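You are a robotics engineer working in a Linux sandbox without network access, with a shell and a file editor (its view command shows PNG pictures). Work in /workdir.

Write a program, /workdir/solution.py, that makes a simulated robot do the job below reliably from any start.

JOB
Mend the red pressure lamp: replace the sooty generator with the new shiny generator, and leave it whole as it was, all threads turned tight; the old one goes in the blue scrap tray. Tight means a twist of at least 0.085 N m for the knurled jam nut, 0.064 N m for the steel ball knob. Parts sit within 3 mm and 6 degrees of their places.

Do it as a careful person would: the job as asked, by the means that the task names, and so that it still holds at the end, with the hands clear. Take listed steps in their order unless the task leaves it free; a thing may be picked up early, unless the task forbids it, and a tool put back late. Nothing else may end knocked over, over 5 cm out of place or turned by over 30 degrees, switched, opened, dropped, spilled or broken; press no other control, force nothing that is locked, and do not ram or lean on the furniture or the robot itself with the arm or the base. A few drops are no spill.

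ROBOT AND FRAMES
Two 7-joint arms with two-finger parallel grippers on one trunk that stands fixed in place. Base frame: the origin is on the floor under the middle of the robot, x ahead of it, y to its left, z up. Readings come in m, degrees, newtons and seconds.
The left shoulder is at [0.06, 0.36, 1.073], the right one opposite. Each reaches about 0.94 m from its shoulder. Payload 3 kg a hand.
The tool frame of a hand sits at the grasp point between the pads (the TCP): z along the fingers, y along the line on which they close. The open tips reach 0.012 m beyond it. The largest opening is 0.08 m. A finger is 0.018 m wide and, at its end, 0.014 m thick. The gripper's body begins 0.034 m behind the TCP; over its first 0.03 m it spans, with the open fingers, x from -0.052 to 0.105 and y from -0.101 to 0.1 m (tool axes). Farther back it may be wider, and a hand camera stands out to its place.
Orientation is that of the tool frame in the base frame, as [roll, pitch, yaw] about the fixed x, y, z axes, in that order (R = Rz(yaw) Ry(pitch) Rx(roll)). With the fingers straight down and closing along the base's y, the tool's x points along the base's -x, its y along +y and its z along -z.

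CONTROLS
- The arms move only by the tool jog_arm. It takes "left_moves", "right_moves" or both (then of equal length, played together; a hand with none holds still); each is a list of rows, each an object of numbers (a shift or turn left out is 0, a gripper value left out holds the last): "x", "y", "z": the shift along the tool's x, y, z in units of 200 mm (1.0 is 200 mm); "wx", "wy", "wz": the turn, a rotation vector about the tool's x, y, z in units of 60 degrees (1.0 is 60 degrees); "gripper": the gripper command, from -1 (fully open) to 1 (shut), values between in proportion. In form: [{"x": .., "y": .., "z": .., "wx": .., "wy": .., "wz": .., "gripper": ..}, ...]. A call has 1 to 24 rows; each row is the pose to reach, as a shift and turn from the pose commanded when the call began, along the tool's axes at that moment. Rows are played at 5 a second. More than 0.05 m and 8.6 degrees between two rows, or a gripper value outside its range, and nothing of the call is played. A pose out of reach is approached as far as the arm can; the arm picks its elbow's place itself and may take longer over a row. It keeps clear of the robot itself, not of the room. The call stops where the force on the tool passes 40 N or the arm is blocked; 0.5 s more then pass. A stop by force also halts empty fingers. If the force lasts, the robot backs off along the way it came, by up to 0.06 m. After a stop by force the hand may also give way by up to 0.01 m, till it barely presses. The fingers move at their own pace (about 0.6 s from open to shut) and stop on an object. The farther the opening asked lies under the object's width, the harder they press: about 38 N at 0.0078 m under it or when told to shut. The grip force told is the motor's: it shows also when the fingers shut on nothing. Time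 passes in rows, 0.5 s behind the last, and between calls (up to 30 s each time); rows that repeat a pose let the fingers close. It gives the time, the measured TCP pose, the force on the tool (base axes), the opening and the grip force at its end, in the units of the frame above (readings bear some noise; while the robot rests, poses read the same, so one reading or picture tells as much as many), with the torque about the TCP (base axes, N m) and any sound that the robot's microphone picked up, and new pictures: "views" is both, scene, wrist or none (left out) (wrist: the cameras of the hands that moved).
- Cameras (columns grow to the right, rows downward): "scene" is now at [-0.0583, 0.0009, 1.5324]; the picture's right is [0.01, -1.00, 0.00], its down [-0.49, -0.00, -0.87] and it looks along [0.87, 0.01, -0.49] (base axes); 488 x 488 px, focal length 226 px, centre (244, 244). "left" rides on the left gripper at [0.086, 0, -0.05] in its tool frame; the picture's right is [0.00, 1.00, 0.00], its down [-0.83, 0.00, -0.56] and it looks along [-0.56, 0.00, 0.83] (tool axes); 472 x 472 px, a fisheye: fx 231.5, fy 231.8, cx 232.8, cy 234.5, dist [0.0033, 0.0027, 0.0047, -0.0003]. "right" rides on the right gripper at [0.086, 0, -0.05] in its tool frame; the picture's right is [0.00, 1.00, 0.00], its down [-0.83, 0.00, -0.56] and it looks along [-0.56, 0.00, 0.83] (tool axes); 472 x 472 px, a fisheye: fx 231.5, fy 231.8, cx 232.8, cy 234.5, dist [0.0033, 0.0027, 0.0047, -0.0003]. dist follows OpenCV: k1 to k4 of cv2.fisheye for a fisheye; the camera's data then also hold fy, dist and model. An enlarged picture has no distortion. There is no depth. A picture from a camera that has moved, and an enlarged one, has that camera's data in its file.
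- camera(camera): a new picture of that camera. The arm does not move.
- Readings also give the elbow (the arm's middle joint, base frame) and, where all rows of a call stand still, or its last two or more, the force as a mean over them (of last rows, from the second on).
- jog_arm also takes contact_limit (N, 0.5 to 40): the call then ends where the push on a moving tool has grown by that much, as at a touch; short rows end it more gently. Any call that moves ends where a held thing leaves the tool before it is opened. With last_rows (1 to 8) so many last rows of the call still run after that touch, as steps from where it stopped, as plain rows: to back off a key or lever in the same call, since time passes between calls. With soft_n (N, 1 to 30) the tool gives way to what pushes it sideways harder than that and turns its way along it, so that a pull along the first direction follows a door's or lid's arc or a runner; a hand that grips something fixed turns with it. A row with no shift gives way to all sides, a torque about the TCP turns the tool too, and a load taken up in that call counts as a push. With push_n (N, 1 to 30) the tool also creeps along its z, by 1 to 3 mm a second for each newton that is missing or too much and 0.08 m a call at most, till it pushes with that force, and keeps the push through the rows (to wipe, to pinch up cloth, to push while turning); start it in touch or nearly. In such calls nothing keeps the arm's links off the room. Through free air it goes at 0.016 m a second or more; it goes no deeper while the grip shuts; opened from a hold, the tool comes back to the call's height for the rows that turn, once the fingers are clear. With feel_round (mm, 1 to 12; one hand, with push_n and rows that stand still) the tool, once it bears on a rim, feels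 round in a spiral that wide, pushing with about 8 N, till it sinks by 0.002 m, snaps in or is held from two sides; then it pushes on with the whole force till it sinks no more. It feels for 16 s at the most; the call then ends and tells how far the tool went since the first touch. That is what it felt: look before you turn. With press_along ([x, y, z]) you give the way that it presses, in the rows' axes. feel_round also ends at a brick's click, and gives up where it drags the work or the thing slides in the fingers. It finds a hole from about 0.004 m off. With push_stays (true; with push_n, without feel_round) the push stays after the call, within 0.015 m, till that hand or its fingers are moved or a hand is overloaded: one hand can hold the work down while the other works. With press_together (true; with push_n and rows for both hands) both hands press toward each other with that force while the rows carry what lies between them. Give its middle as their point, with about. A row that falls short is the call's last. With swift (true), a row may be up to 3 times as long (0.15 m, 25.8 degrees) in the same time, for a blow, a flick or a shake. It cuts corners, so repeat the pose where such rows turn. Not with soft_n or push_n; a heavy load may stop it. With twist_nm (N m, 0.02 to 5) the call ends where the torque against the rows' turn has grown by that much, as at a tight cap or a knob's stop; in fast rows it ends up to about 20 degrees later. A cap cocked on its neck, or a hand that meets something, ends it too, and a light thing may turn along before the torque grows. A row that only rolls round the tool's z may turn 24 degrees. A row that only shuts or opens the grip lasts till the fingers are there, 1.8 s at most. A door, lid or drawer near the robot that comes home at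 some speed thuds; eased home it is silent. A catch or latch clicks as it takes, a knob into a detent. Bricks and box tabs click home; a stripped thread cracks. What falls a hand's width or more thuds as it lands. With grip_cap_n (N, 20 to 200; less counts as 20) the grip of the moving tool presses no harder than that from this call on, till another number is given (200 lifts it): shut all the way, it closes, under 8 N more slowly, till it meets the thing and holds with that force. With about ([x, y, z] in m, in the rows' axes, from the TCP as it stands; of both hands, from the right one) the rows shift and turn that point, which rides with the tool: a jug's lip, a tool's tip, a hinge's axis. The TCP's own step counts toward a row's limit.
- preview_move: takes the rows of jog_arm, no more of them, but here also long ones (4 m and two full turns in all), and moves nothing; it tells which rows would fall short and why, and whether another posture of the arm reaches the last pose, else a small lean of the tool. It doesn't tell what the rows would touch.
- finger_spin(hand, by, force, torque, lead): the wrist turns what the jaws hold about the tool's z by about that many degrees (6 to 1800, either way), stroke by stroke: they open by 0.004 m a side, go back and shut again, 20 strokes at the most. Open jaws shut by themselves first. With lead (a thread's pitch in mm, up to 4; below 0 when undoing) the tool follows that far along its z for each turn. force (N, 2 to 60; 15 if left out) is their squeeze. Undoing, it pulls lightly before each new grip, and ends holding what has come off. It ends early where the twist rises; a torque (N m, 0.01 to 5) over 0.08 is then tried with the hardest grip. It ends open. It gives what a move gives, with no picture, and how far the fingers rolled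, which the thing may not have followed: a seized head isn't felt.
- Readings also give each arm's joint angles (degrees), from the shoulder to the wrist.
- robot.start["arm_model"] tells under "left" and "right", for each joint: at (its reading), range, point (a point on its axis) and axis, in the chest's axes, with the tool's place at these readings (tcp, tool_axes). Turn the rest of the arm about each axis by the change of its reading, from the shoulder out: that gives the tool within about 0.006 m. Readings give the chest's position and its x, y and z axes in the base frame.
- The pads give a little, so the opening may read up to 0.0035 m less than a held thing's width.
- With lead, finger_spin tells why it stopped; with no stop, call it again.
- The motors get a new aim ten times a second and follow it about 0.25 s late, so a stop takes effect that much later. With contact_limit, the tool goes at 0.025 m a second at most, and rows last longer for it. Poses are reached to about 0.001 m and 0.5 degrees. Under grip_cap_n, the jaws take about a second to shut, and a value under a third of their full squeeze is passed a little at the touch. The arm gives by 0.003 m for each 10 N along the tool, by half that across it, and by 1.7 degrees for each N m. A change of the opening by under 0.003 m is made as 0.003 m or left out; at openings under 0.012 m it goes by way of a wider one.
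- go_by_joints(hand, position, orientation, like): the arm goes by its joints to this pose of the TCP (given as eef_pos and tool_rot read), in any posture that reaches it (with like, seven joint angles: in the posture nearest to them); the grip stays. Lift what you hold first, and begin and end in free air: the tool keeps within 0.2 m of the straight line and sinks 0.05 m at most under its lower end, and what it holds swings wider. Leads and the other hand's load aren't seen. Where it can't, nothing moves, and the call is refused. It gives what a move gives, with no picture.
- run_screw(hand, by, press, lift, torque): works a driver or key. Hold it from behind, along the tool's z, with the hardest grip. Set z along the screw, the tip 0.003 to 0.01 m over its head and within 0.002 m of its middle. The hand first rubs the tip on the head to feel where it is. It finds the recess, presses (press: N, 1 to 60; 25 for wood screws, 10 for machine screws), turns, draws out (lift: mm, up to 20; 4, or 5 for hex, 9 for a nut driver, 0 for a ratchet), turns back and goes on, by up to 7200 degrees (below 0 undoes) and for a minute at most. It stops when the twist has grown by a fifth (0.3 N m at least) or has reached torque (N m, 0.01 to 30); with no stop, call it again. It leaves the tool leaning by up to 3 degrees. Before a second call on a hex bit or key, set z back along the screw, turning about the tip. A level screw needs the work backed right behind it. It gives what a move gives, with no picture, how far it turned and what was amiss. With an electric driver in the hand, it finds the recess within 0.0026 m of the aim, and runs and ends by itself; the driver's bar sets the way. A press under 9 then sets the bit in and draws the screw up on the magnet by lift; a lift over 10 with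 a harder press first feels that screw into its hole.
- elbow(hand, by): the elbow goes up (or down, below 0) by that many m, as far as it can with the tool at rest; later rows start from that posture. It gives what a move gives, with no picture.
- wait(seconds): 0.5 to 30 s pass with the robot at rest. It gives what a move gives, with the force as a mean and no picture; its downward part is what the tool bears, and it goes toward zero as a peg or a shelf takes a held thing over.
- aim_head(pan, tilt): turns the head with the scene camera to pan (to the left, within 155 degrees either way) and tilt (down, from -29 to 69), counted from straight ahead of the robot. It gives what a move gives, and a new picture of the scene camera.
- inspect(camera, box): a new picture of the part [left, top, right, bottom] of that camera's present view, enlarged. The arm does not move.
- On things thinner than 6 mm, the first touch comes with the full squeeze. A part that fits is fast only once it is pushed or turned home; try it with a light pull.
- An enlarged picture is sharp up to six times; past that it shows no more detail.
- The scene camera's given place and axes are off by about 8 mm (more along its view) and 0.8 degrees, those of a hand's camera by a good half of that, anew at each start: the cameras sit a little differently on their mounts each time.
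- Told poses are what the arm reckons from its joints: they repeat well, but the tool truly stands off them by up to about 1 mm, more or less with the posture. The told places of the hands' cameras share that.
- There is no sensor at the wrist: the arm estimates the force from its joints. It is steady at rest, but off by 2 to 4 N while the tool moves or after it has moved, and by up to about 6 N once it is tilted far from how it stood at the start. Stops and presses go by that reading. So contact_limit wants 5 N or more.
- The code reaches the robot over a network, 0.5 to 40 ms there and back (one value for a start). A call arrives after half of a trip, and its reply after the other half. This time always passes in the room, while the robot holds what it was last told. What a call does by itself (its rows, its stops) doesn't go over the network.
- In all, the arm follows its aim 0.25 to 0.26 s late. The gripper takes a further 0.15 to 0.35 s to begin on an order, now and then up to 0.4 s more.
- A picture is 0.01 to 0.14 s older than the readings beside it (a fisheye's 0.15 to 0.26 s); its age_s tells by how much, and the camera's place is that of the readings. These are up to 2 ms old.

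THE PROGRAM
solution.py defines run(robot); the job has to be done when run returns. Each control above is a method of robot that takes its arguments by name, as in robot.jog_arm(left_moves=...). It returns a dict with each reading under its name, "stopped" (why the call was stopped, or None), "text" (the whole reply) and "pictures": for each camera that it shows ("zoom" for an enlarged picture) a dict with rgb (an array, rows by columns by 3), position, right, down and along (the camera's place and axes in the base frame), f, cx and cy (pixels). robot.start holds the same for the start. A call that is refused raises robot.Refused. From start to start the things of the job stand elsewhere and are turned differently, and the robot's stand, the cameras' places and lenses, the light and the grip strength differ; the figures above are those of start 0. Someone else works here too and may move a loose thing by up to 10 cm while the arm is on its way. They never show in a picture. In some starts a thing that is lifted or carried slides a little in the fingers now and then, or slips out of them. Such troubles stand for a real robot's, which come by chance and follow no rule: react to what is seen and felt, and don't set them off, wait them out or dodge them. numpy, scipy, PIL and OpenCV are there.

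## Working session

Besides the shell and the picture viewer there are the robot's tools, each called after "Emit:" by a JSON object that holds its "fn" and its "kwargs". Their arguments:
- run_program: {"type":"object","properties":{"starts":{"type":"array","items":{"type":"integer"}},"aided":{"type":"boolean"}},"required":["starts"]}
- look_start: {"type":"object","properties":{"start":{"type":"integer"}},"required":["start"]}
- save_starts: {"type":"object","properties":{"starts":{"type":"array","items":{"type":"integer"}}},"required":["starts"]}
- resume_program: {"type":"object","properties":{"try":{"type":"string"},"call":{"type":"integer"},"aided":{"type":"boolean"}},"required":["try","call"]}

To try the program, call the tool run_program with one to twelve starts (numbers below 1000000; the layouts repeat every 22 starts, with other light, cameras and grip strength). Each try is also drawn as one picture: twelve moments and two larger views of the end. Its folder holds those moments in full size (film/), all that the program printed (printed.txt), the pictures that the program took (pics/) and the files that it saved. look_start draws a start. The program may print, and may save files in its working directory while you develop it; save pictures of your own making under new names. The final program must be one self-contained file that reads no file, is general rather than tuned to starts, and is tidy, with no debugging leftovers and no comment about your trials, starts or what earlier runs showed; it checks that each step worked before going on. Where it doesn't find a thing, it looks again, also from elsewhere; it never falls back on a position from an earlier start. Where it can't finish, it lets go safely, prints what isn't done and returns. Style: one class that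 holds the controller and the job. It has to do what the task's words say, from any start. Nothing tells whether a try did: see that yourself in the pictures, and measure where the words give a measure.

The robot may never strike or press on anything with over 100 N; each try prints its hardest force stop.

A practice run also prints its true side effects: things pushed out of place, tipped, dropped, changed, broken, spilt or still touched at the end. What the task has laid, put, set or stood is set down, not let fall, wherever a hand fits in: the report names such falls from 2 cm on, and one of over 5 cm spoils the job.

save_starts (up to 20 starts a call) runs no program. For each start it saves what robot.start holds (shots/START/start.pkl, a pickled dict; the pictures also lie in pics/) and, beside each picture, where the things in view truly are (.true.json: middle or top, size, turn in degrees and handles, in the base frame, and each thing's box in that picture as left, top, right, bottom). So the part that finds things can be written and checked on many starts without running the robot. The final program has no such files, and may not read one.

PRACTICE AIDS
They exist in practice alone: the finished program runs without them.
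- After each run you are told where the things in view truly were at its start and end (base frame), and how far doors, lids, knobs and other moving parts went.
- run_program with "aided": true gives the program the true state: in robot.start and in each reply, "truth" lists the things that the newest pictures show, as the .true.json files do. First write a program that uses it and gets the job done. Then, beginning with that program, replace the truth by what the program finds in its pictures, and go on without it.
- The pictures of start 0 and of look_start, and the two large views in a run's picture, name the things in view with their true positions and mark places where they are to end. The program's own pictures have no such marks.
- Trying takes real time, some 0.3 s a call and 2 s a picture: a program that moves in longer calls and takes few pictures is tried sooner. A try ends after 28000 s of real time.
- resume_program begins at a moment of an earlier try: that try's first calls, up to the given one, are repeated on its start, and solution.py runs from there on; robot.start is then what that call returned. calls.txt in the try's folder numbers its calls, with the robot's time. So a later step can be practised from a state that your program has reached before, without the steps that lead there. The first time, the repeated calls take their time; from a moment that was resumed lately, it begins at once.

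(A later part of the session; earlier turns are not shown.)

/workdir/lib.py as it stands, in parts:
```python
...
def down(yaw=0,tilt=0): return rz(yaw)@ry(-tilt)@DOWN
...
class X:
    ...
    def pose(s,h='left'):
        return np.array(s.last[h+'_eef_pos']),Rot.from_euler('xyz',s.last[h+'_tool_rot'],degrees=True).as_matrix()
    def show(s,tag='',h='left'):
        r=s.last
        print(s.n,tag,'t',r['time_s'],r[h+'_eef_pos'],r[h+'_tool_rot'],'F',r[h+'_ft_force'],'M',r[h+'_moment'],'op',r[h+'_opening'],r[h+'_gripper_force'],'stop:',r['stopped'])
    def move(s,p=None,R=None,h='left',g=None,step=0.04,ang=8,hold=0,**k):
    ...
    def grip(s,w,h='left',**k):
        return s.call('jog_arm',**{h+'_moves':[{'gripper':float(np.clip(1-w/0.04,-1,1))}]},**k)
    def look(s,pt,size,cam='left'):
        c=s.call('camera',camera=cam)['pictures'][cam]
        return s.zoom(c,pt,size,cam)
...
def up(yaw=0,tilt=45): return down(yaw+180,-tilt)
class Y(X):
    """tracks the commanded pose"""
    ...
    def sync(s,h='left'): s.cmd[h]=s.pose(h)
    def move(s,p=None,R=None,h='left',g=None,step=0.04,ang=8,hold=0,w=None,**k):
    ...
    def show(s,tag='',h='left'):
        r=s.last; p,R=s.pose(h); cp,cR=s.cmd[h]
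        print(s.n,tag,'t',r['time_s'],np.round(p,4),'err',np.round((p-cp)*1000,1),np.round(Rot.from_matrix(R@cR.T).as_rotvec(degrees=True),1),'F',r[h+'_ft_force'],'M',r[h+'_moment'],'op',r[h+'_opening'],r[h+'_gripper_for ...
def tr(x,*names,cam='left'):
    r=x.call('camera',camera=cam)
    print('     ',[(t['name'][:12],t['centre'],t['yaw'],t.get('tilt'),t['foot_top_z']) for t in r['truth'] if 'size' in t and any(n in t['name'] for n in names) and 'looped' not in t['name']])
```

```bash
cd /workdir; tail -1 runs/027_start2/calls.txt; cut -c1-290 runs/027_start2/printed.txt | head -16
```

```text
438 765.3 s jog_arm
1  t 703.3 [0.6649 0.2184 1.1004] err [ 0.  -1.   0.4] [-0.1 -0.3 -0.3] F [-0.9, -0.9, -0.4] M [0.14, -0.24, 0.15] op 0.0203 0.1 q [14, 12, 0, 99, 0, 69, -87]  []
2  t 706.2 [0.6642 0.2186 1.0601] err [-0.7 -0.8  0.1] [ 0.1 -0.1  0.1] F [1.2, 1.1, 2.1] M [0.23, 0.03, 0.17] op 0.0343 0.2 q [12, 3, -4, 129, -64, 6, -110]  []
3  t 707.8 [0.6649 0.2181 0.8997] err [ 0.  -1.3 -0.3] [-0.   0.   0.2] F [0.0, -0.2, 1.5] M [0.14, 0.0, 0.2] op 0.0343 0.0 q [10, 23, 0, 117, -127, 8, -46]  []
4  t 710.1 [0.6643 0.2188 0.8565] err [-0.6 -0.6  0.5] [0.1 0.  0.3] F [-0.5, 1.9, 1.3] M [-0.06, -0.02, 0.06] op 0.0343 0.1 q [6, 28, 4, 116, -136, 12, -38]  []
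5  t 711.6 [0.6643 0.2188 0.8566] err [-0.6 -0.6  0.6] [0.1 0.  0.3] F [-0.1, 1.7, 3.9] M [-0.05, 0.04, 0.08] op 0.02 27.1 q [6, 28, 4, 116, -136, 12, -38]  []
6  t 713.3 [0.6651 0.2192 1.0693] err [ 0.2 -0.2 -0.7] [0.1 0.3 0.2] F [0.4, -0.3, -0.9] M [0.2, -0.08, 0.19] op 0.02 26.9 q [16, 2, -8, 130, -58, 7, -116]  []
      [('knurled jam ', [0.665, 0.219, 1.06], 34.0, 0, [1.045, 1.075])]
8  t 715.6 [0.727  0.1106 1.0705] err [-0.5 -0.5  0.5] [-0.1  0.1  0.2] F [1.1, 0.8, 0.1] M [-0.01, 0.06, 0.27] op 0.02 26.9 q [33, 33, -2, 77, -44, 80, -72]  []
      [('shiny genera', [0.728, 0.111, 0.989], 180.0, 0, [0.948, 1.03]), ('knurled jam ', [0.727, 0.11, 1.061], 99.0, 0, [1.046, 1.076])]
12  t 719.3 [0.7279 0.1104 0.9898] err [ 0.4 -0.7 -0.2] [-0.1  0.2  0.1] F [0.0, -2.2, 0.6] M [0.23, 0.03, 0.19] op 0.02 27.3 q [32, 38, -2, 81, -46, 74, -66]  []
      [('shiny genera', [0.728, 0.111, 0.989], 180.0, 0, [0.948, 1.03]), ('knurled jam ', [0.728, 0.11, 0.98], 99.0, 0, [0.965, 0.995])]
14  t 721.5 [0.7272 0.1109 0.9776] err [-0.3 -0.2  0. ] [-0.1  0.3  0.2] F [0.7, 0.1, 1.1] M [-0.11, -0.06, 0.18] op 0.02 27.0 q [32, 38, -2, 82, -46, 73, -65] stopped in row 8 (left hand): the force on the tool changed by as much []
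      [('shiny genera', [0.727, 0.11, 0.989], -180.0, 0, [0.948, 1.03]), ('knurled jam ', [0.727, 0.111, 0.968], 99.0, 0, [0.953, 0.983]), ('red lamp fou', [0.753, 0.112, 0.896], -87.0, 0, [0.834, 0.958])]
16 turn 0 t 724.2 [0.7264 0.1098 0.9773] err [-1.1 -1.3  0.7] [ 0.1  0.1 -0. ] F [-1.9, -1.9, -1.6] M [0.05, -0.2, 0.19] op 0.02 27.3 q [15, 26, -1, 109, -75, 3, -101]  []
      [('shiny genera', [0.726, 0.109, 0.989], -180.0, 0, [0.948, 1.03]), ('knurled jam ', [0.726, 0.11, 0.967], 24.0, 0, [0.952, 0.982]), ('red lamp fou', [0.752, 0.111, 0.896], -87.0, 0, [0.834, 0.958])]
21 turn 1 t 731.5 [0.726  0.1105 0.9764] err [-1.5 -0.6  0. ] [-0.1 -0.1 -0.3] F [-3.0, 0.0, 1.3] M [0.16, 0.17, 0.25] op 0.0205 17.5 q [15, 26, -1, 109, -77, 3, -100]  []
```

```bash
cd /workdir; cat > solution.py <<'EOF'
import sys; sys.path.insert(0,'/workdir')
from lib import *
def run(robot):
    x=Y(robot)
    G=np.array([0.7275,0.1105,0])
    z=0.9735
    x.move(G+[0,0,z],up(65,45))
    for i in range(14):
        x.grip(0,grip_cap_n=20)
        z-=0.00026
        r=x.move(G+[0,0,z],up(-10,45),ang=5,twist_nm=0.12); x.show('turn %d'%i); tr(x,'nut','fount')
        if r['stopped']: print(r['stopped'], 'yaw',Rot.from_matrix(x.pose()[1]@up(0,45).T).as_rotvec(degrees=True)[2].round(1))
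        x.grip(0.031)
        x.move(G+[0,0,z],up(65,45),ang=8.5)
EOF
```

```text
(no output)
```

Emit:
{"fn": "resume_program", "kwargs": {"try": "runs/027_start2", "call": 438, "aided": true}}

```text
start 2: the program ran to its end; ended at 873 s after 71 calls; force stops 0; side effects: none; picture: runs/028_start2/film.png
truly, at the start (base frame, m): shiny generator middle [0.695, -0.025, 0.877], turned -90.0 degrees; preheater cup middle [0.728, 0.11, 0.984], turned -90.0 degrees; dusty glass globe middle [0.755, 0.11, 0.995], turned -90.0 degrees; red enamel hood middle [0.755, 0.11, 1.064], turned -90.0 degrees; knurled jam nut middle [0.728, 0.11, 0.963], turned -90.0 degrees; tarnished burner middle [0.742, 0.11, 1.024], turned -90.0 degrees; steel ball knob middle [0.755, 0.11, 1.103], turned -90.0 degrees; scrap top [0.761, -0.067, 0.836], turned 93.0 degrees
truly, at the end (base frame, m): shiny generator middle [0.726, 0.108, 0.989], turned 175.0 degrees; preheater cup middle [0.779, 0.105, 0.954], turned -93.0 degrees; dusty glass globe middle [0.81, 0.271, 0.882], turned -10.0 degrees; red enamel hood middle [0.709, 0.33, 0.858], turned -114.0 degrees; knurled jam nut middle [0.726, 0.108, 0.964], turned -69.0 degrees; tarnished burner middle [0.797, 0.269, 0.914], turned -89.0 degrees; steel ball knob middle [0.74, 0.24, 0.843], turned -13.0 degrees; sooty generator middle [0.755, -0.073, 0.84], turned 180.0 degrees; scrap top [0.761, -0.067, 0.836], turned 92.0 degrees; red lamp fount middle [0.753, 0.108, 0.896], turned -92.0 degrees; repair board middle [0.755, 0.11, 0.833], turned -90.0 degrees; blue scrap tray middle [0.761, -0.067, 0.843], turned 92.0 degrees; filler cap middle [0.963, 0.147, 0.968], turned -90.0 degrees; pressure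 lantern middle [1.04, 0.15, 1.052], turned -90.0 degrees; looped generator tube middle [1.03, 0.146, 1.069], turned -90.0 degrees; fuel valve wheel middle [1.054, 0.074, 0.989], turned to 0.0 degrees (shut 0.0, open 180.0)
truly, parts that move: generator jam nut turns from 0 (shut) to 1440 (open) degrees: 0 at the start, 0 to 0 on the way, 0 at the end; fuel valve wheel turns from 0 (shut) to 180 (open) degrees: 0 at the start, 0 to 0 on the way, 0 at the end
mmanded pose is now the measured one yaw 55.3
43 turn 8 t 828.8 [0.7268 0.1081 0.9705] err [-0.7 -2.4 -0.7] [-0.2 -0.4  0. ] F [-1.3, -0.6, 0.3] M [-0.03, -0.05, 0.24] op 0.0197 18.7 q [22, 25, -4, 108, -76, 15, -87] stopped in row 15 (left hand): the torque grew by the amount asked; th []
      [('knurled jam ', [0.727, 0.108, 0.965], -107.0, 0, [0.95, 0.98]), ('red lamp fou', [0.753, 0.107, 0.896], -92.0, 0, [0.834, 0.958])]
stopped in row 15 (left hand): the torque grew by the amount asked; the commanded pose is now the measured one yaw 4.2
48 turn 9 t 836.8 [0.7267 0.1083 0.9706] err [-0.8 -2.2 -0.3] [-0.3 -0.2  0.2] F [1.0, -0.7, -0.5] M [0.06, -0.17, 0.17] op 0.0205 18.0 q [17, 27, -2, 108, -79, 2, -96]  []
      [('knurled jam ', [0.727, 0.108, 0.964], 179.0, 0, [0.949, 0.979]), ('red lamp fou', [0.753, 0.107, 0.896], -92.0, 0, [0.834, 0.958])]
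53 turn 10 t 845.2 [0.7264 0.1083 0.9705] err [-1.1 -2.2 -0.1] [-0.2 -0.2  0.2] F [-3.5, 1.4, 1.4] M [0.25, -0.33, 0.09] op 0.0197 19.0 q [16, 27, -2, 108, -79, 3, -97]  []
      [('knurled jam ', [0.727, 0.108, 0.964], 101.0, 0, [0.949, 0.979]), ('red lamp fou', [0.753, 0.107, 0.896], -92.0, 0, [0.834, 0.958])]
58 turn 11 t 853.9 [0.7261 0.1082 0.9698] err [-1.4 -2.3 -0.6] [-0.2 -0.4  0.3] F [-2.3, 2.6, 0.0] M [0.01, -0.05, 0.08] op 0.0203 17.7 q [16, 27, -2, 108, -81, 3, -95]  []
      [('knurled jam ', [0.727, 0.108, 0.964], 25.0, 0, [0.949, 0.979]), ('red lamp fou', [0.753, 0.107, 0.896], -92.0, 0, [0.834, 0.958])]
63 turn 12 t 863.7 [0.7268 0.1086 0.9702] err [-0.7 -1.9  0.1] [-0.4 -0.5 -0. ] F [2.5, -0.5, 0.5] M [0.02, -0.01, 0.12] op 0.0205 16.8 q [18, 27, -4, 108, -80, 2, -95] stopped in row 16 (left hand): the torque grew by the amount asked; th []
      [('knurled jam ', [0.727, 0.108, 0.964], -50.0, 0, [0.949, 0.979]), ('red lamp fou', [0.753, 0.107, 0.896], -92.0, 0, [0.834, 0.958])]
stopped in row 16 (left hand): the torque grew by the amount asked; the commanded pose is now the measured one yaw -9.9
68 turn 13 t 871.1 [0.7261 0.1082 0.9703] err [-1.4 -2.3  0.3] [-0.2 -0.4 -0. ] F [-1.5, -2.4, -1.7] M [0.23, -0.12, 0.12] op 0.0197 18.6 q [30, 30, -2, 98, -58, 50, -72] stopped in row 7 (left hand): the torque grew by the amount asked; the []
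      [('knurled jam ', [0.726, 0.108, 0.964], -69.0, 0, [0.949, 0.979]), ('red lamp fou', [0.753, 0.108, 0.896], -92.0, 0, [0.834, 0.958])]
stopped in row 7 (left hand): the torque grew by the amount asked; the commanded pose is now the measured one yaw 41.9
```

```bash
cd /workdir; tail -1 runs/028_start2/calls.txt; cut -c1-200 runs/028_start2/printed.txt | head -30
```

```text
509 873.2 s jog_arm
3 turn 0 t 771.6 [0.7273 0.11   0.973 ] err [-0.2 -0.5 -0.2] [ 0.  -0.3 -0.1] F [-0.6, -0.4, -1.5] M [-0.07, -0.17, 0.15] op 0.0205 18.2 q [16, 26, -2, 108, -79, 3, -98]  []
      [('knurled jam ', [0.727, 0.11, 0.966], -60.0, 0, [0.951, 0.981]), ('red lamp fou', [0.754, 0.109, 0.896], -91.0, 0, [0.834, 0.958])]
8 turn 1 t 780.2 [0.7273 0.11   0.9728] err [-0.2 -0.5 -0.2] [-0.1 -0.3 -0.2] F [0.4, -1.0, 0.2] M [0.2, 0.03, 0.22] op 0.0205 17.7 q [17, 26, -3, 108, -78, 2, -98]  []
      [('knurled jam ', [0.727, 0.11, 0.966], -134.0, 0, [0.951, 0.981]), ('red lamp fou', [0.753, 0.109, 0.896], -91.0, 0, [0.834, 0.958])]
13 turn 2 t 788.7 [0.7275 0.1099 0.9731] err [ 0.  -0.6  0.4] [ 0.1 -0.5 -0.1] F [-1.4, -1.2, -0.6] M [0.11, -0.11, 0.18] op 0.0203 17.7 q [17, 26, -3, 108, -79, 2, -97]  []
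      [('knurled jam ', [0.727, 0.11, 0.965], 150.0, 0, [0.95, 0.98]), ('red lamp fou', [0.754, 0.109, 0.896], -91.0, 0, [0.834, 0.958])]
18 turn 3 t 797.9 [0.7274 0.1098 0.9724] err [-0.1 -0.7 -0.1] [-0.1 -0.3 -0.2] F [-0.3, -0.6, 0.5] M [0.02, -0.1, 0.15] op 0.0208 19.5 q [16, 26, -2, 108, -78, 2, -98]  []
      [('knurled jam ', [0.727, 0.11, 0.965], 75.0, 0, [0.95, 0.98]), ('red lamp fou', [0.754, 0.109, 0.896], -92.0, 0, [0.834, 0.958])]
23 turn 4 t 804.4 [0.7274 0.1087 0.9724] err [-0.1 -1.8  0. ] [ 0.1 -0.4 -0. ] F [-0.3, 0.1, 0.1] M [-0.11, 0.04, 0.06] op 0.0205 18.1 q [30, 28, -4, 101, -60, 44, -75] stopped in row 8 (left hand): t
      [('knurled jam ', [0.727, 0.109, 0.965], 45.0, 0, [0.95, 0.98]), ('red lamp fou', [0.754, 0.108, 0.896], -91.0, 0, [0.834, 0.958])]
stopped in row 8 (left hand): the torque grew by the amount asked; the commanded pose is now the measured one yaw 35.6
28 turn 5 t 809.3 [0.7277 0.1087 0.9723] err [ 0.2 -1.8  0.1] [-0.  -0.5 -0. ] F [-0.6, -0.7, 2.0] M [-0.22, -0.05, 0.05] op 0.0203 19.3 q [33, 36, -3, 87, -49, 66, -66] stopped in row 3 (left hand): 
      [('knurled jam ', [0.727, 0.108, 0.965], 39.0, 0, [0.95, 0.98]), ('red lamp fou', [0.754, 0.108, 0.896], -92.0, 0, [0.834, 0.958])]
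stopped in row 3 (left hand): the torque grew by the amount asked; the commanded pose is now the measured one yaw 59.0
33 turn 6 t 816.0 [0.727  0.1086 0.9711] err [-0.5 -1.9 -0.6] [-0.1 -0.8 -0.2] F [0.3, 0.9, 2.0] M [0.07, 0.06, -0.08] op 0.02 17.5 q [18, 27, -4, 107, -81, 2, -95]  []
      [('knurled jam ', [0.727, 0.109, 0.965], -37.0, 0, [0.95, 0.98]), ('red lamp fou', [0.753, 0.108, 0.896], -92.0, 0, [0.834, 0.958])]
38 turn 7 t 822.1 [0.7272 0.1089 0.971 ] err [-0.3 -1.6 -0.6] [ 0.1 -0.4  0. ] F [-1.8, 0.3, 0.2] M [0.06, -0.01, 0.11] op 0.02 19.1 q [32, 35, -3, 89, -51, 63, -68] stopped in row 3 (left hand): the 
      [('knurled jam ', [0.727, 0.109, 0.965], -49.0, 0, [0.95, 0.98]), ('red lamp fou', [0.753, 0.108, 0.896], -92.0, 0, [0.834, 0.958])]
stopped in row 3 (left hand): the torque grew by the amount asked; the commanded pose is now the measured one yaw 55.3
43 turn 8 t 828.8 [0.7268 0.1081 0.9705] err [-0.7 -2.4 -0.7] [-0.2 -0.4  0. ] F [-1.3, -0.6, 0.3] M [-0.03, -0.05, 0.24] op 0.0197 18.7 q [22, 25, -4, 108, -76, 15, -87] stopped in row 15 (left hand)
      [('knurled jam ', [0.727, 0.108, 0.965], -107.0, 0, [0.95, 0.98]), ('red lamp fou', [0.753, 0.107, 0.896], -92.0, 0, [0.834, 0.958])]
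stopped in row 15 (left hand): the torque grew by the amount asked; the commanded pose is now the measured one yaw 4.2
48 turn 9 t 836.8 [0.7267 0.1083 0.9706] err [-0.8 -2.2 -0.3] [-0.3 -0.2  0.2] F [1.0, -0.7, -0.5] M [0.06, -0.17, 0.17] op 0.0205 18.0 q [17, 27, -2, 108, -79, 2, -96]  []
      [('knurled jam ', [0.727, 0.108, 0.964], 179.0, 0, [0.949, 0.979]), ('red lamp fou', [0.753, 0.107, 0.896], -92.0, 0, [0.834, 0.958])]
53 turn 10 t 845.2 [0.7264 0.1083 0.9705] err [-1.1 -2.2 -0.1] [-0.2 -0.2  0.2] F [-3.5, 1.4, 1.4] M [0.25, -0.33, 0.09] op 0.0197 19.0 q [16, 27, -2, 108, -79, 3, -97]  []
      [('knurled jam ', [0.727, 0.108, 0.964], 101.0, 0, [0.949, 0.979]), ('red lamp fou', [0.753, 0.107, 0.896], -92.0, 0, [0.834, 0.958])]
58 turn 11 t 853.9 [0.7261 0.1082 0.9698] err [-1.4 -2.3 -0.6] [-0.2 -0.4  0.3] F [-2.3, 2.6, 0.0] M [0.01, -0.05, 0.08] op 0.0203 17.7 q [16, 27, -2, 108, -81, 3, -95]  []
      [('knurled jam ', [0.727, 0.108, 0.964], 25.0, 0, [0.949, 0.979]), ('red lamp fou', [0.753, 0.107, 0.896], -92.0, 0, [0.834, 0.958])]
63 turn 12 t 863.7 [0.7268 0.1086 0.9702] err [-0.7 -1.9  0.1] [-0.4 -0.5 -0. ] F [2.5, -0.5, 0.5] M [0.02, -0.01, 0.12] op 0.0205 16.8 q [18, 27, -4, 108, -80, 2, -95] stopped in row 16 (left hand): 
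      [('knurled jam ', [0.727, 0.108, 0.964], -50.0, 0, [0.949, 0.979]), ('red lamp fou', [0.753, 0.107, 0.896], -92.0, 0, [0.834, 0.958])]
```

```bash
cd /workdir; cat > solution.py <<'EOF'
import sys; sys.path.insert(0,'/workdir')
from lib import *
def run(robot):
    x=Y(robot)
    G=np.array([0.7265,0.1085,0])
    z=0.970
    x.move(G+[0,0,z],up(65,45))
    for i in range(5):
        x.grip(0,grip_cap_n=20)
        for a in ((-10,) if i<2 else (50,35,20,5,-10)):
            r=x.move(G+[0,0,z],up(a,45),ang=5); x.show('turn %d %d'%(i,a)); tr(x,'nut','fount')
        x.grip(0.031); x.show('open'); tr(x,'nut','fount')
        x.move(G+[0,0,z],up(65,45),ang=8.5)
EOF
```

```text
(no output)
```

Emit:
{"fn": "resume_program", "kwargs": {"try": "runs/028_start2", "call": 509, "aided": true}}

```text
start 2: the program ran to its end; ended at 930 s after 55 calls; force stops 0; side effects: rl fount is still touched; picture: runs/029_start2/film.png
truly, at the start (base frame, m): shiny generator middle [0.695, -0.025, 0.877], turned -90.0 degrees; preheater cup middle [0.728, 0.11, 0.984], turned -90.0 degrees; dusty glass globe middle [0.755, 0.11, 0.995], turned -90.0 degrees; red enamel hood middle [0.755, 0.11, 1.064], turned -90.0 degrees; knurled jam nut middle [0.728, 0.11, 0.963], turned -90.0 degrees; tarnished burner middle [0.742, 0.11, 1.024], turned -90.0 degrees; steel ball knob middle [0.755, 0.11, 1.103], turned -90.0 degrees; scrap top [0.761, -0.067, 0.836], turned 93.0 degrees
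truly, at the end (base frame, m): shiny generator middle [0.733, 0.115, 0.989], turned 154.0 degrees; preheater cup middle [0.782, 0.095, 0.954], turned -113.0 degrees; dusty glass globe middle [0.81, 0.271, 0.882], turned -10.0 degrees; red enamel hood middle [0.709, 0.33, 0.858], turned -114.0 degrees; knurled jam nut middle [0.733, 0.115, 0.963], turned 75.0 degrees; tarnished burner middle [0.797, 0.269, 0.914], turned -89.0 degrees; steel ball knob middle [0.741, 0.24, 0.843], turned -13.0 degrees; sooty generator middle [0.755, -0.073, 0.84], turned 180.0 degrees; scrap top [0.761, -0.067, 0.836], turned 92.0 degrees; red lamp fount middle [0.758, 0.105, 0.896], turned -111.0 degrees; repair board middle [0.755, 0.11, 0.833], turned -90.0 degrees; blue scrap tray middle [0.761, -0.067, 0.843], turned 92.0 degrees; filler cap middle [0.963, 0.147, 0.968], turned -90.0 degrees; pressure lantern middle [1.04, 0.15, 1.052], turned -90.0 degrees; looped generator tube middle [1.03, 0.146, 1.069], turned -90.0 degrees; fuel valve wheel middle [1.054, 0.074, 0.989], turned to 0.0 degrees (shut 0.0, open 180.0)
truly, parts that move: fuel valve wheel turns from 0 (shut) to 180 (open) degrees: 0 at the start, 0 to 0 on the way, 0 at the end
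 turn 3 -10 t 913.2 [0.7265 0.1122 0.9705] err [0.  3.7 0.5] [ 0.3 -0.3  0.2] F [1.0, 5.5, 1.1] M [0.19, -0.06, 0.26] op 0.0205 19.1 q [16, 26, -2, 108, -80, 3, -97]  []
      [('knurled jam ', [0.733, 0.111, 0.964], 80.0, 1, [0.949, 0.979]), ('red lamp fou', [0.758, 0.104, 0.897], -106.0, 1, [0.834, 0.96])]
39 open t 915.1 [0.7262 0.1128 0.9701] err [-0.3  4.3  0.1] [ 0.1 -0.2  0.2] F [-0.7, -1.1, 1.3] M [0.13, -0.06, 0.3] op 0.0305 0.0 q [16, 26, -2, 108, -80, 3, -96]  []
      [('knurled jam ', [0.732, 0.112, 0.963], 80.0, 0, [0.948, 0.978]), ('red lamp fou', [0.757, 0.105, 0.896], -106.0, 0, [0.834, 0.958])]
43 turn 4 50 t 920.2 [0.7257 0.1092 0.9699] err [-0.8  0.7 -0.1] [-0.   0.1 -0. ] F [-0.1, 2.9, 1.1] M [-0.04, -0.05, 0.28] op 0.02 18.3 q [30, 32, 0, 93, -54, 59, -69]  []
      [('knurled jam ', [0.73, 0.114, 0.963], 79.0, 0, [0.948, 0.978]), ('red lamp fou', [0.755, 0.106, 0.896], -107.0, 0, [0.834, 0.958])]
45 turn 4 35 t 921.4 [0.7264 0.109  0.9698] err [-0.1  0.5 -0.2] [ 0.1 -0.2  0. ] F [-1.8, 3.2, -1.5] M [0.14, -0.43, 0.2] op 0.0205 19.6 q [27, 28, -1, 101, -62, 45, -74]  []
      [('knurled jam ', [0.733, 0.114, 0.963], 76.0, 0, [0.948, 0.978]), ('red lamp fou', [0.758, 0.105, 0.896], -110.0, 0, [0.834, 0.958])]
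47 turn 4 20 t 922.5 [0.7245 0.1094 0.9706] err [-2.   0.9  0.6] [-0.1  0.1 -0.2] F [-5.7, 3.4, 4.7] M [0.16, 0.13, 0.31] op 0.02 18.5 q [24, 26, -1, 106, -69, 30, -80]  []
      [('knurled jam ', [0.734, 0.113, 0.964], 76.0, 1, [0.949, 0.979]), ('red lamp fou', [0.758, 0.104, 0.897], -110.0, 1, [0.834, 0.96])]
49 turn 4 5 t 924.3 [0.7234 0.11   0.9724] err [-3.1  1.5  2.4] [0.4 0.  0.3] F [-7.6, 4.3, 6.7] M [0.45, 0.07, 0.54] op 0.0192 17.5 q [20, 25, -1, 109, -76, 17, -87]  []
      [('knurled jam ', [0.736, 0.111, 0.965], 75.0, 2, [0.95, 0.981]), ('red lamp fou', [0.759, 0.103, 0.898], -110.0, 2, [0.833, 0.963])]
51 turn 4 -10 t 925.4 [0.7241 0.1113 0.9735] err [-2.4  2.8  3.5] [ 0.3 -0.4  0.3] F [-6.2, 5.2, 4.6] M [0.32, -0.21, 0.45] op 0.0197 20.2 q [16, 26, -1, 108, -80, 3, -96]  []
      [('knurled jam ', [0.738, 0.109, 0.967], 75.0, 3, [0.951, 0.983]), ('red lamp fou', [0.76, 0.102, 0.899], -111.0, 3, [0.832, 0.966])]
53 open t 927.2 [0.7231 0.1124 0.9732] err [-3.4  3.9  3.2] [ 0.2 -0.2  0.2] F [-0.8, 0.2, -0.3] M [0.13, -0.1, 0.23] op 0.0308 0.1 q [16, 26, -1, 109, -80, 3, -96]  []
      [('knurled jam ', [0.733, 0.115, 0.963], 74.0, 0, [0.948, 0.978]), ('red lamp fou', [0.758, 0.106, 0.896], -112.0, 0, [0.834, 0.958])]
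```

```bash
cd /workdir; tail -1 runs/029_start2/calls.txt; cut -c1-220 runs/029_start2/printed.txt | sed 's/q \[[^]]*\]//' | head -32
```

```text
564 929.6 s jog_arm
3 turn 0 -10 t 878.9 [0.7265 0.1088 0.9706] err [0.  0.3 0.6] [ 0.1 -0.1 -0.1] F [2.1, -0.8, 3.3] M [0.19, -0.11, 0.02] op 0.0205 18.6   []
      [('knurled jam ', [0.726, 0.109, 0.963], -144.0, 0, [0.948, 0.978]), ('red lamp fou', [0.753, 0.108, 0.896], -92.0, 0, [0.834, 0.958])]
5 open t 880.9 [0.7265 0.1087 0.9705] err [0.  0.2 0.5] [ 0.1 -0.1 -0.2] F [0.6, -0.3, -0.2] M [0.08, -0.15, 0.01] op 0.0305 0.0   []
      [('knurled jam ', [0.726, 0.109, 0.963], -144.0, 0, [0.948, 0.978]), ('red lamp fou', [0.753, 0.108, 0.896], -92.0, 0, [0.834, 0.958])]
9 turn 1 -10 t 889.0 [0.7262 0.1092 0.9704] err [-0.3  0.7  0.4] [-0.  -0.2 -0.2] F [0.1, -1.8, 2.8] M [0.04, -0.27, -0.01] op 0.02 16.8   []
      [('knurled jam ', [0.726, 0.109, 0.963], 140.0, 0, [0.948, 0.978]), ('red lamp fou', [0.753, 0.108, 0.896], -92.0, 0, [0.834, 0.958])]
11 open t 890.8 [0.7263 0.109  0.9701] err [-0.2  0.5  0.1] [-0.  -0.1 -0.2] F [-1.1, 0.3, 0.2] M [0.1, -0.19, 0.1] op 0.0311 0.1   []
      [('knurled jam ', [0.726, 0.109, 0.963], 140.0, 0, [0.948, 0.978]), ('red lamp fou', [0.753, 0.108, 0.896], -92.0, 0, [0.834, 0.958])]
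15 turn 2 50 t 895.9 [0.7263 0.1084 0.9698] err [-0.2 -0.1 -0.2] [ 0.1 -0.2 -0. ] F [-1.1, -2.5, -0.6] M [0.03, -0.28, 0.1] op 0.02 19.3   []
      [('knurled jam ', [0.727, 0.109, 0.963], 124.0, 0, [0.948, 0.978]), ('red lamp fou', [0.753, 0.108, 0.896], -93.0, 0, [0.834, 0.958])]
17 turn 2 35 t 897.0 [0.7261 0.1086 0.9698] err [-0.4  0.1 -0.2] [ 0.1 -0.2  0. ] F [-1.0, -0.6, 0.4] M [0.17, 0.04, 0.21] op 0.02 19.8   []
      [('knurled jam ', [0.727, 0.109, 0.963], 109.0, 0, [0.948, 0.978]), ('red lamp fou', [0.753, 0.108, 0.896], -93.0, 0, [0.834, 0.958])]
19 turn 2 20 t 898.3 [0.7263 0.1086 0.9697] err [-0.2  0.1 -0.3] [ 0.1 -0.1 -0. ] F [2.6, -1.1, -0.4] M [0.07, -0.09, 0.16] op 0.02 19.6   []
      [('knurled jam ', [0.727, 0.109, 0.963], 94.0, 0, [0.948, 0.978]), ('red lamp fou', [0.754, 0.107, 0.896], -94.0, 0, [0.834, 0.958])]
21 turn 2 5 t 899.6 [0.7264 0.1094 0.9698] err [-0.1  0.9 -0.2] [ 0.1 -0.1  0. ] F [0.8, 0.7, -0.6] M [0.14, -0.29, 0.38] op 0.0205 21.3   []
      [('knurled jam ', [0.729, 0.109, 0.963], 88.0, 0, [0.948, 0.978]), ('red lamp fou', [0.755, 0.106, 0.896], -98.0, 0, [0.834, 0.958])]
23 turn 2 -10 t 900.7 [0.7268 0.1099 0.9696] err [ 0.3  1.4 -0.4] [ 0.2 -0.2 -0.1] F [2.0, 4.1, -0.7] M [0.12, -0.23, 0.1] op 0.0205 21.5   []
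      [('knurled jam ', [0.731, 0.109, 0.963], 86.0, 0, [0.948, 0.978]), ('red lamp fou', [0.757, 0.104, 0.896], -100.0, 0, [0.834, 0.958])]
25 open t 902.2 [0.7269 0.1097 0.9693] err [ 0.4  1.2 -0.7] [ 0.  -0.2 -0.1] F [0.8, 1.2, 0.0] M [-0.02, 0.01, 0.07] op 0.0316 0.1   []
      [('knurled jam ', [0.732, 0.109, 0.963], 86.0, 0, [0.948, 0.978]), ('red lamp fou', [0.757, 0.105, 0.896], -100.0, 0, [0.834, 0.958])]
29 turn 3 50 t 907.3 [0.7272 0.1094 0.9701] err [0.7 0.9 0.1] [ 0.2 -0.2  0.1] F [4.2, -0.2, 0.0] M [0.13, -0.18, 0.23] op 0.02 18.6   []
      [('knurled jam ', [0.73, 0.112, 0.963], 82.0, 0, [0.948, 0.978]), ('red lamp fou', [0.755, 0.106, 0.896], -104.0, 0, [0.834, 0.958])]
31 turn 3 35 t 908.4 [0.7263 0.109  0.97  ] err [-0.2  0.5  0. ] [ 0.1 -0.2 -0.2] F [1.5, -0.6, -0.4] M [0.17, -0.05, 0.23] op 0.0205 19.8   []
      [('knurled jam ', [0.731, 0.112, 0.963], 81.0, 0, [0.948, 0.978]), ('red lamp fou', [0.757, 0.105, 0.896], -105.0, 0, [0.834, 0.958])]
33 turn 3 20 t 909.8 [0.7253 0.1097 0.9699] err [-1.2  1.2 -0.1] [ 0.1  0.  -0.2] F [-2.0, 3.2, -1.2] M [0.01, -0.14, 0.23] op 0.02 18.9   []
      [('knurled jam ', [0.732, 0.112, 0.963], 80.0, 0, [0.948, 0.978]), ('red lamp fou', [0.758, 0.105, 0.896], -106.0, 0, [0.834, 0.958])]
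35 turn 3 5 t 911.6 [0.7253 0.1107 0.9705] err [-1.2  2.2  0.5] [0.4 0.1 0.4] F [-0.5, 4.5, 0.4] M [0.29, 0.08, 0.25] op 0.0197 19.8   []
      [('knurled jam ', [0.733, 0.112, 0.964], 80.0, 0, [0.948, 0.979]), ('red lamp fou', [0.758, 0.105, 0.896], -106.0, 0, [0.834, 0.959])]
37 turn 3 -10 t 913.2 [0.7265 0.1122 0.9705] err [0.  3.7 0.5] [ 0.3 -0.3  0.2] F [1.0, 5.5, 1.1] M [0.19, -0.06, 0.26] op 0.0205 19.1   []
      [('knurled jam ', [0.733, 0.111, 0.964], 80.0, 1, [0.949, 0.979]), ('red lamp fou', [0.758, 0.104, 0.897], -106.0, 1, [0.834, 0.96])]
39 open t 915.1 [0.7262 0.1128 0.9701] err [-0.3  4.3  0.1] [ 0.1 -0.2  0.2] F [-0.7, -1.1, 1.3] M [0.13, -0.06, 0.3] op 0.0305 0.0   []
      [('knurled jam ', [0.732, 0.112, 0.963], 80.0, 0, [0.948, 0.978]), ('red lamp fou', [0.757, 0.105, 0.896], -106.0, 0, [0.834, 0.958])]
```

```bash
cd /workdir; sed -n 10,16p runs/029_start2/calls.txt; cat > solution.py <<'EOF'
import sys; sys.path.insert(0,'/workdir')
from lib import *
def yaw(x): return Rot.from_matrix(x.pose()[1]@up(0,45).T).as_rotvec(degrees=True)[2].round(1)
def run(robot):
    x=Y(robot)
    G=np.array([0.7265,0.1087,0])
    z=0.970
    x.move(G+[0,0,z],up(65,45))
    x.grip(0,grip_cap_n=200); x.show('grip')
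    x.move(G+[0,0,z-0.003]); x.show('press'); tr(x,'nut','fount')
    for i in range(4):
        a=yaw(x)
        if a<0: break
        r=x.move(G+[0,0,z-0.003],up(max(a-60,-10),45),ang=3,twist_nm=0.25); 
        if r['stopped']: x.sync()
        x.show('turn %d yaw %.1f'%(i,yaw(x))); tr(x,'nut','fount')
    x.grip(0.031); x.show('open'); tr(x,'nut','fount')
EOF
```

```text
10 6.8 s camera
11 6.8 s inspect
12 6.8 s camera
13 6.8 s inspect
14 40.9 s finger_spin
15 40.9 s camera
16 75.0 s finger_spin
```

Emit:
{"fn": "resume_program", "kwargs": {"try": "runs/029_start2", "call": 522, "aided": true}}

```text
start 2: the program ran to its end; ended at 904 s after 14 calls; force stops 0; side effects: none; picture: runs/030_start2/film.png
truly, at the start (base frame, m): shiny generator middle [0.695, -0.025, 0.877], turned -90.0 degrees; preheater cup middle [0.728, 0.11, 0.984], turned -90.0 degrees; dusty glass globe middle [0.755, 0.11, 0.995], turned -90.0 degrees; red enamel hood middle [0.755, 0.11, 1.064], turned -90.0 degrees; knurled jam nut middle [0.728, 0.11, 0.963], turned -90.0 degrees; tarnished burner middle [0.742, 0.11, 1.024], turned -90.0 degrees; steel ball knob middle [0.755, 0.11, 1.103], turned -90.0 degrees; scrap top [0.761, -0.067, 0.836], turned 93.0 degrees
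truly, at the end (base frame, m): shiny generator middle [0.729, 0.112, 0.989], turned 166.0 degrees; preheater cup middle [0.78, 0.1, 0.954], turned -102.0 degrees; dusty glass globe middle [0.81, 0.271, 0.882], turned -10.0 degrees; red enamel hood middle [0.709, 0.33, 0.858], turned -114.0 degrees; knurled jam nut middle [0.729, 0.112, 0.963], turned 85.0 degrees; tarnished burner middle [0.797, 0.269, 0.914], turned -89.0 degrees; steel ball knob middle [0.74, 0.24, 0.843], turned -13.0 degrees; sooty generator middle [0.755, -0.073, 0.84], turned 180.0 degrees; scrap top [0.761, -0.067, 0.836], turned 92.0 degrees; red lamp fount middle [0.755, 0.106, 0.896], turned -102.0 degrees; repair board middle [0.755, 0.11, 0.833], turned -90.0 degrees; blue scrap tray middle [0.761, -0.067, 0.843], turned 92.0 degrees; filler cap middle [0.963, 0.147, 0.968], turned -90.0 degrees; pressure lantern middle [1.04, 0.15, 1.052], turned -90.0 degrees; looped generator tube middle [1.03, 0.146, 1.069], turned -90.0 degrees; fuel valve wheel middle [1.054, 0.074, 0.989], turned to 0.0 degrees (shut 0.0, open 180.0)
truly, parts that move: fuel valve wheel turns from 0 (shut) to 180 (open) degrees: 0 at the start, 0 to 0 on the way, 0 at the end
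2 grip t 894.9 [0.7268 0.1088 0.9705] err [0.3 0.1 0.5] [ 0.2  0.2 -0. ] F [-0.3, -1.5, 2.8] M [0.08, 0.09, 0.12] op 0.0197 39.7 q [32, 39, -2, 82, -46, 73, -64]  []
3 press t 895.6 [0.7268 0.1088 0.9705] err [0.3 0.1 3.5] [0.2 0.1 0. ] F [-0.5, -0.3, 7.7] M [0.1, 0.14, 0.13] op 0.0197 39.1 q [32, 39, -2, 82, -46, 73, -64]  []
      [('knurled jam ', [0.727, 0.109, 0.963], 138.0, 0, [0.948, 0.978]), ('red lamp fou', [0.753, 0.108, 0.896], -92.0, 0, [0.834, 0.958])]
5 turn 0 yaw 19.9 t 900.0 [0.7269 0.1089 0.9703] err [0. 0. 0.] [0. 0. 0.] F [2.1, -2.4, 0.8] M [0.07, -0.23, 0.02] op 0.0197 38.6 q [24, 26, -2, 106, -69, 30, -81] stopped in row 18 (left hand): the torque grew by the amount asked; th []
      [('knurled jam ', [0.727, 0.109, 0.963], 92.0, 0, [0.948, 0.978]), ('red lamp fou', [0.754, 0.107, 0.896], -95.0, 0, [0.834, 0.958])]
7 turn 1 yaw 14.4 t 901.3 [0.7271 0.1101 0.9703] err [0. 0. 0.] [0. 0. 0.] F [0.1, 0.7, 0.7] M [-0.03, -0.08, -0.25] op 0.0197 39.5 q [23, 25, -2, 107, -71, 25, -83] stopped in row 3 (left hand): the torque grew by the amount asked; the []
      [('knurled jam ', [0.728, 0.11, 0.963], 87.0, 0, [0.948, 0.978]), ('red lamp fou', [0.754, 0.106, 0.896], -99.0, 0, [0.834, 0.958])]
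9 turn 2 yaw 13.6 t 902.2 [0.7276 0.1113 0.9704] err [0. 0. 0.] [0. 0. 0.] F [1.7, 4.4, 0.6] M [-0.03, 0.05, -0.11] op 0.0197 39.0 q [23, 25, -2, 107, -72, 24, -84] stopped in row 2 (left hand): the torque grew by the amount asked; the []
      [('knurled jam ', [0.728, 0.111, 0.963], 86.0, 0, [0.948, 0.978]), ('red lamp fou', [0.754, 0.107, 0.896], -101.0, 0, [0.834, 0.958])]
11 turn 3 yaw 12.4 t 903.0 [0.7281 0.1114 0.9704] err [0. 0. 0.] [0. 0. 0.] F [4.4, 1.2, 0.4] M [-0.07, 0.31, 0.0] op 0.0197 39.0 q [22, 25, -2, 107, -72, 23, -84] stopped in row 2 (left hand): the torque grew by the amount asked; the []
      [('knurled jam ', [0.729, 0.112, 0.963], 85.0, 0, [0.948, 0.978]), ('red lamp fou', [0.755, 0.106, 0.896], -102.0, 0, [0.834, 0.958])]
13 open t 904.0 [0.728  0.1113 0.9703] err [-0.1 -0.1 -0.1] [0.1 0.  0.1] F [1.3, 1.9, -0.1] M [-0.04, 0.06, -0.02] op 0.0305 0.1 q [22, 25, -2, 107, -72, 23, -84]  []
      [('knurled jam ', [0.729, 0.112, 0.963], 85.0, 0, [0.948, 0.978]), ('red lamp fou', [0.755, 0.106, 0.896], -102.0, 0, [0.834, 0.958])]
```

```bash
cd /workdir; tail -1 runs/030_start2/calls.txt; cat > solution.py <<'EOF'
import sys; sys.path.insert(0,'/workdir')
from lib import *
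def run(robot):
    x=Y(robot)
    G=np.array([0.729,0.1118,0]); L=np.array([0.7553,0.1061,0]); C=np.array([0.780,0.1002,0])
    p=x.pose()[0]
    x.move(p+[0,0,0.11]); x.move(R=up(60,0)); x.move(R=down(-60)); x.move(C+[0,0,1.08],down(-12),w=0.038); x.show()
    x.move(C+[0,0,1.0]); x.look(C+[0,0,0.96],0.05)
    x.move(C+[0,0,0.9677],contact_limit=6); x.show()
    x.grip(0,grip_cap_n=20); x.show(); tr(x,'cup','fount','shiny')
EOF
```

```text
536 904.0 s camera
```

```bash
cd /workdir; cat >> solution.py <<'EOF'
    x.move(C+[0,0,1.06]); x.move(G+[0,0,1.06]); x.show(); tr(x,'cup','fount','shiny')
    x.look(G+[0,0,1.04],0.06)
    x.move(G+[0,0,1.01],contact_limit=5); x.show()
    x.move(G+[0,0,0.997],contact_limit=5,step=0.002); x.show()
    x.grip(0.036); tr(x,'cup','fount','shiny')
    x.move(G+[0,0,1.08],w=0.024)
    B=np.array([0.8106,0.2699,0])
    x.move(B+[0,0,1.06],down(0)); x.move(B+[0,0,1.01]); x.look(B+[0,0,0.93],0.12)
    x.move(B+[0,0,0.9666],contact_limit=6); x.show()
    x.grip(0,grip_cap_n=200); x.show(); tr(x,'burner')
    x.move(B+[0,0,1.09],step=0.02); tr(x,'burner')
    x.move(L+[0.03,0.03,1.105],down(-13),step=0.02); x.move(L+[0,0,1.105]); x.show(); tr(x,'burner','fount','shiny')
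    x.look(L+[-0.01,0,1.0],0.1)
    x.move(L+[0,0,1.07],contact_limit=6,step=0.002); x.show(); tr(x,'burner','fount','shiny')
    for i in range(7):
        x.move(x.cmd['left'][0]-[0,0,0.0015]); x.show(); tr(x,'burner','fount')
EOF
```

```text
(no output)
```

Emit:
{"fn": "resume_program", "kwargs": {"try": "runs/030_start2", "call": 536, "aided": true}}

```text
start 2: the program ran to its end; ended at 945 s after 50 calls; force stops 0; side effects: rl burner is still touched; picture: runs/031_start2/film.png
truly, at the start (base frame, m): shiny generator middle [0.695, -0.025, 0.877], turned -90.0 degrees; preheater cup middle [0.728, 0.11, 0.984], turned -90.0 degrees; dusty glass globe middle [0.755, 0.11, 0.995], turned -90.0 degrees; red enamel hood middle [0.755, 0.11, 1.064], turned -90.0 degrees; knurled jam nut middle [0.728, 0.11, 0.963], turned -90.0 degrees; tarnished burner middle [0.742, 0.11, 1.024], turned -90.0 degrees; steel ball knob middle [0.755, 0.11, 1.103], turned -90.0 degrees; scrap top [0.761, -0.067, 0.836], turned 93.0 degrees
truly, at the end (base frame, m): shiny generator middle [0.729, 0.112, 0.989], turned 166.0 degrees; preheater cup middle [0.729, 0.111, 0.984], turned -102.0 degrees; dusty glass globe middle [0.81, 0.271, 0.882], turned -10.0 degrees; red enamel hood middle [0.709, 0.33, 0.858], turned -114.0 degrees; knurled jam nut middle [0.729, 0.112, 0.963], turned 85.0 degrees; tarnished burner middle [0.742, 0.108, 1.025], turned -102.0 degrees; steel ball knob middle [0.74, 0.24, 0.843], turned -13.0 degrees; sooty generator middle [0.755, -0.073, 0.84], turned 180.0 degrees; scrap top [0.761, -0.067, 0.836], turned 92.0 degrees; red lamp fount middle [0.755, 0.106, 0.896], turned -102.0 degrees; filler cap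 middle [0.963, 0.147, 0.968], turned -90.0 degrees; repair board middle [0.755, 0.11, 0.833], turned -90.0 degrees; looped generator tube middle [1.03, 0.146, 1.069], turned -90.0 degrees; blue scrap tray middle [0.761, -0.067, 0.843], turned 92.0 degrees; lantern mantle middle [1.051, 0.131, 1.088], turned -90.0 degrees; lantern mantle middle [1.051, 0.174, 1.089], turned -90.0 degrees
truly, parts that move: fuel valve wheel turns from 0 (shut) to 180 (open) degrees: 0 at the start, 0 to 0 on the way, 0 at the end; lantern bail turns from 0 (shut) to 160 (open) degrees: -0 at the start, -0 to -0 on the way, -0 at the end
.1, -0.2] M [0.23, -0.17, -0.15] op 0.0054 39.4 q [22, 38, -4, 62, 3, 80, 6] stopped in row 18 (left hand): the force on the tool changed by as muc []
      [('shiny genera', [0.729, 0.112, 0.989], 166.0, 0, [0.948, 1.03]), ('tarnished bu', [0.742, 0.109, 1.025], -102.0, 0, [0.946, 1.104]), ('red lamp fou', [0.755, 0.106, 0.896], -102.0, 0, [0.834, 0.958])]
37  t 940.2 [0.755  0.1065 1.0776] err [-0.3  0.4  1.5] [-0.2  0.   0.1] F [1.7, -1.1, 1.5] M [0.23, -0.14, -0.16] op 0.0054 39.1 q [22, 38, -4, 62, 3, 80, 6]  []
      [('tarnished bu', [0.742, 0.109, 1.025], -102.0, 0, [0.946, 1.104]), ('red lamp fou', [0.755, 0.106, 0.896], -102.0, 0, [0.834, 0.958])]
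39  t 941.0 [0.7549 0.1065 1.0775] err [-0.4  0.4  2.9] [-0.2 -0.1  0.1] F [1.6, -1.0, 4.5] M [0.25, -0.1, -0.15] op 0.0054 39.2 q [22, 38, -4, 62, 3, 80, 6]  []
      [('tarnished bu', [0.742, 0.109, 1.025], -102.0, 0, [0.946, 1.104]), ('red lamp fou', [0.755, 0.106, 0.896], -102.0, 0, [0.834, 0.958])]
41  t 941.7 [0.7549 0.1065 1.0775] err [-0.4  0.4  4.4] [-0.2 -0.1  0.1] F [1.5, -0.9, 6.0] M [0.26, -0.08, -0.15] op 0.0054 38.7 q [22, 38, -4, 62, 3, 80, 6]  []
      [('tarnished bu', [0.742, 0.109, 1.025], -102.0, 0, [0.946, 1.104]), ('red lamp fou', [0.755, 0.106, 0.896], -102.0, 0, [0.834, 0.958])]
43  t 942.4 [0.7548 0.1065 1.0774] err [-0.5  0.4  5.8] [-0.2 -0.1  0.1] F [1.3, -0.8, 9.1] M [0.28, -0.04, -0.15] op 0.0054 39.0 q [22, 38, -4, 63, 3, 80, 6]  []
      [('tarnished bu', [0.742, 0.109, 1.025], -102.0, 0, [0.946, 1.104]), ('red lamp fou', [0.755, 0.106, 0.896], -102.0, 0, [0.834, 0.958])]
45  t 943.1 [0.7549 0.1064 1.0774] err [-0.4  0.3  7.3] [-0.2 -0.2  0.1] F [1.2, -0.8, 10.5] M [0.28, -0.03, -0.15] op 0.0054 38.3 q [22, 38, -4, 63, 3, 79, 6]  []
      [('tarnished bu', [0.742, 0.108, 1.025], -102.0, 0, [0.946, 1.104]), ('red lamp fou', [0.755, 0.106, 0.896], -102.0, 0, [0.834, 0.958])]
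47  t 943.8 [0.7549 0.1064 1.0774] err [-0.4  0.3  8.8] [-0.2 -0.2  0.1] F [0.9, -0.6, 13.4] M [0.29, 0.0, -0.15] op 0.0054 39.1 q [22, 38, -4, 63, 3, 79, 6]  []
      [('tarnished bu', [0.742, 0.108, 1.025], -102.0, 0, [0.946, 1.104]), ('red lamp fou', [0.755, 0.106, 0.896], -102.0, 0, [0.834, 0.958])]
49  t 944.5 [0.755  0.1063 1.0773] err [-0.3  0.2 10.2] [-0.3 -0.2  0.1] F [0.8, -0.5, 15.0] M [0.29, 0.0, -0.14] op 0.0054 39.1 q [22, 38, -4, 63, 3, 79, 6]  []
      [('tarnished bu', [0.742, 0.108, 1.025], -102.0, 0, [0.946, 1.104]), ('red lamp fou', [0.755, 0.106, 0.896], -102.0, 0, [0.834, 0.958])]
```

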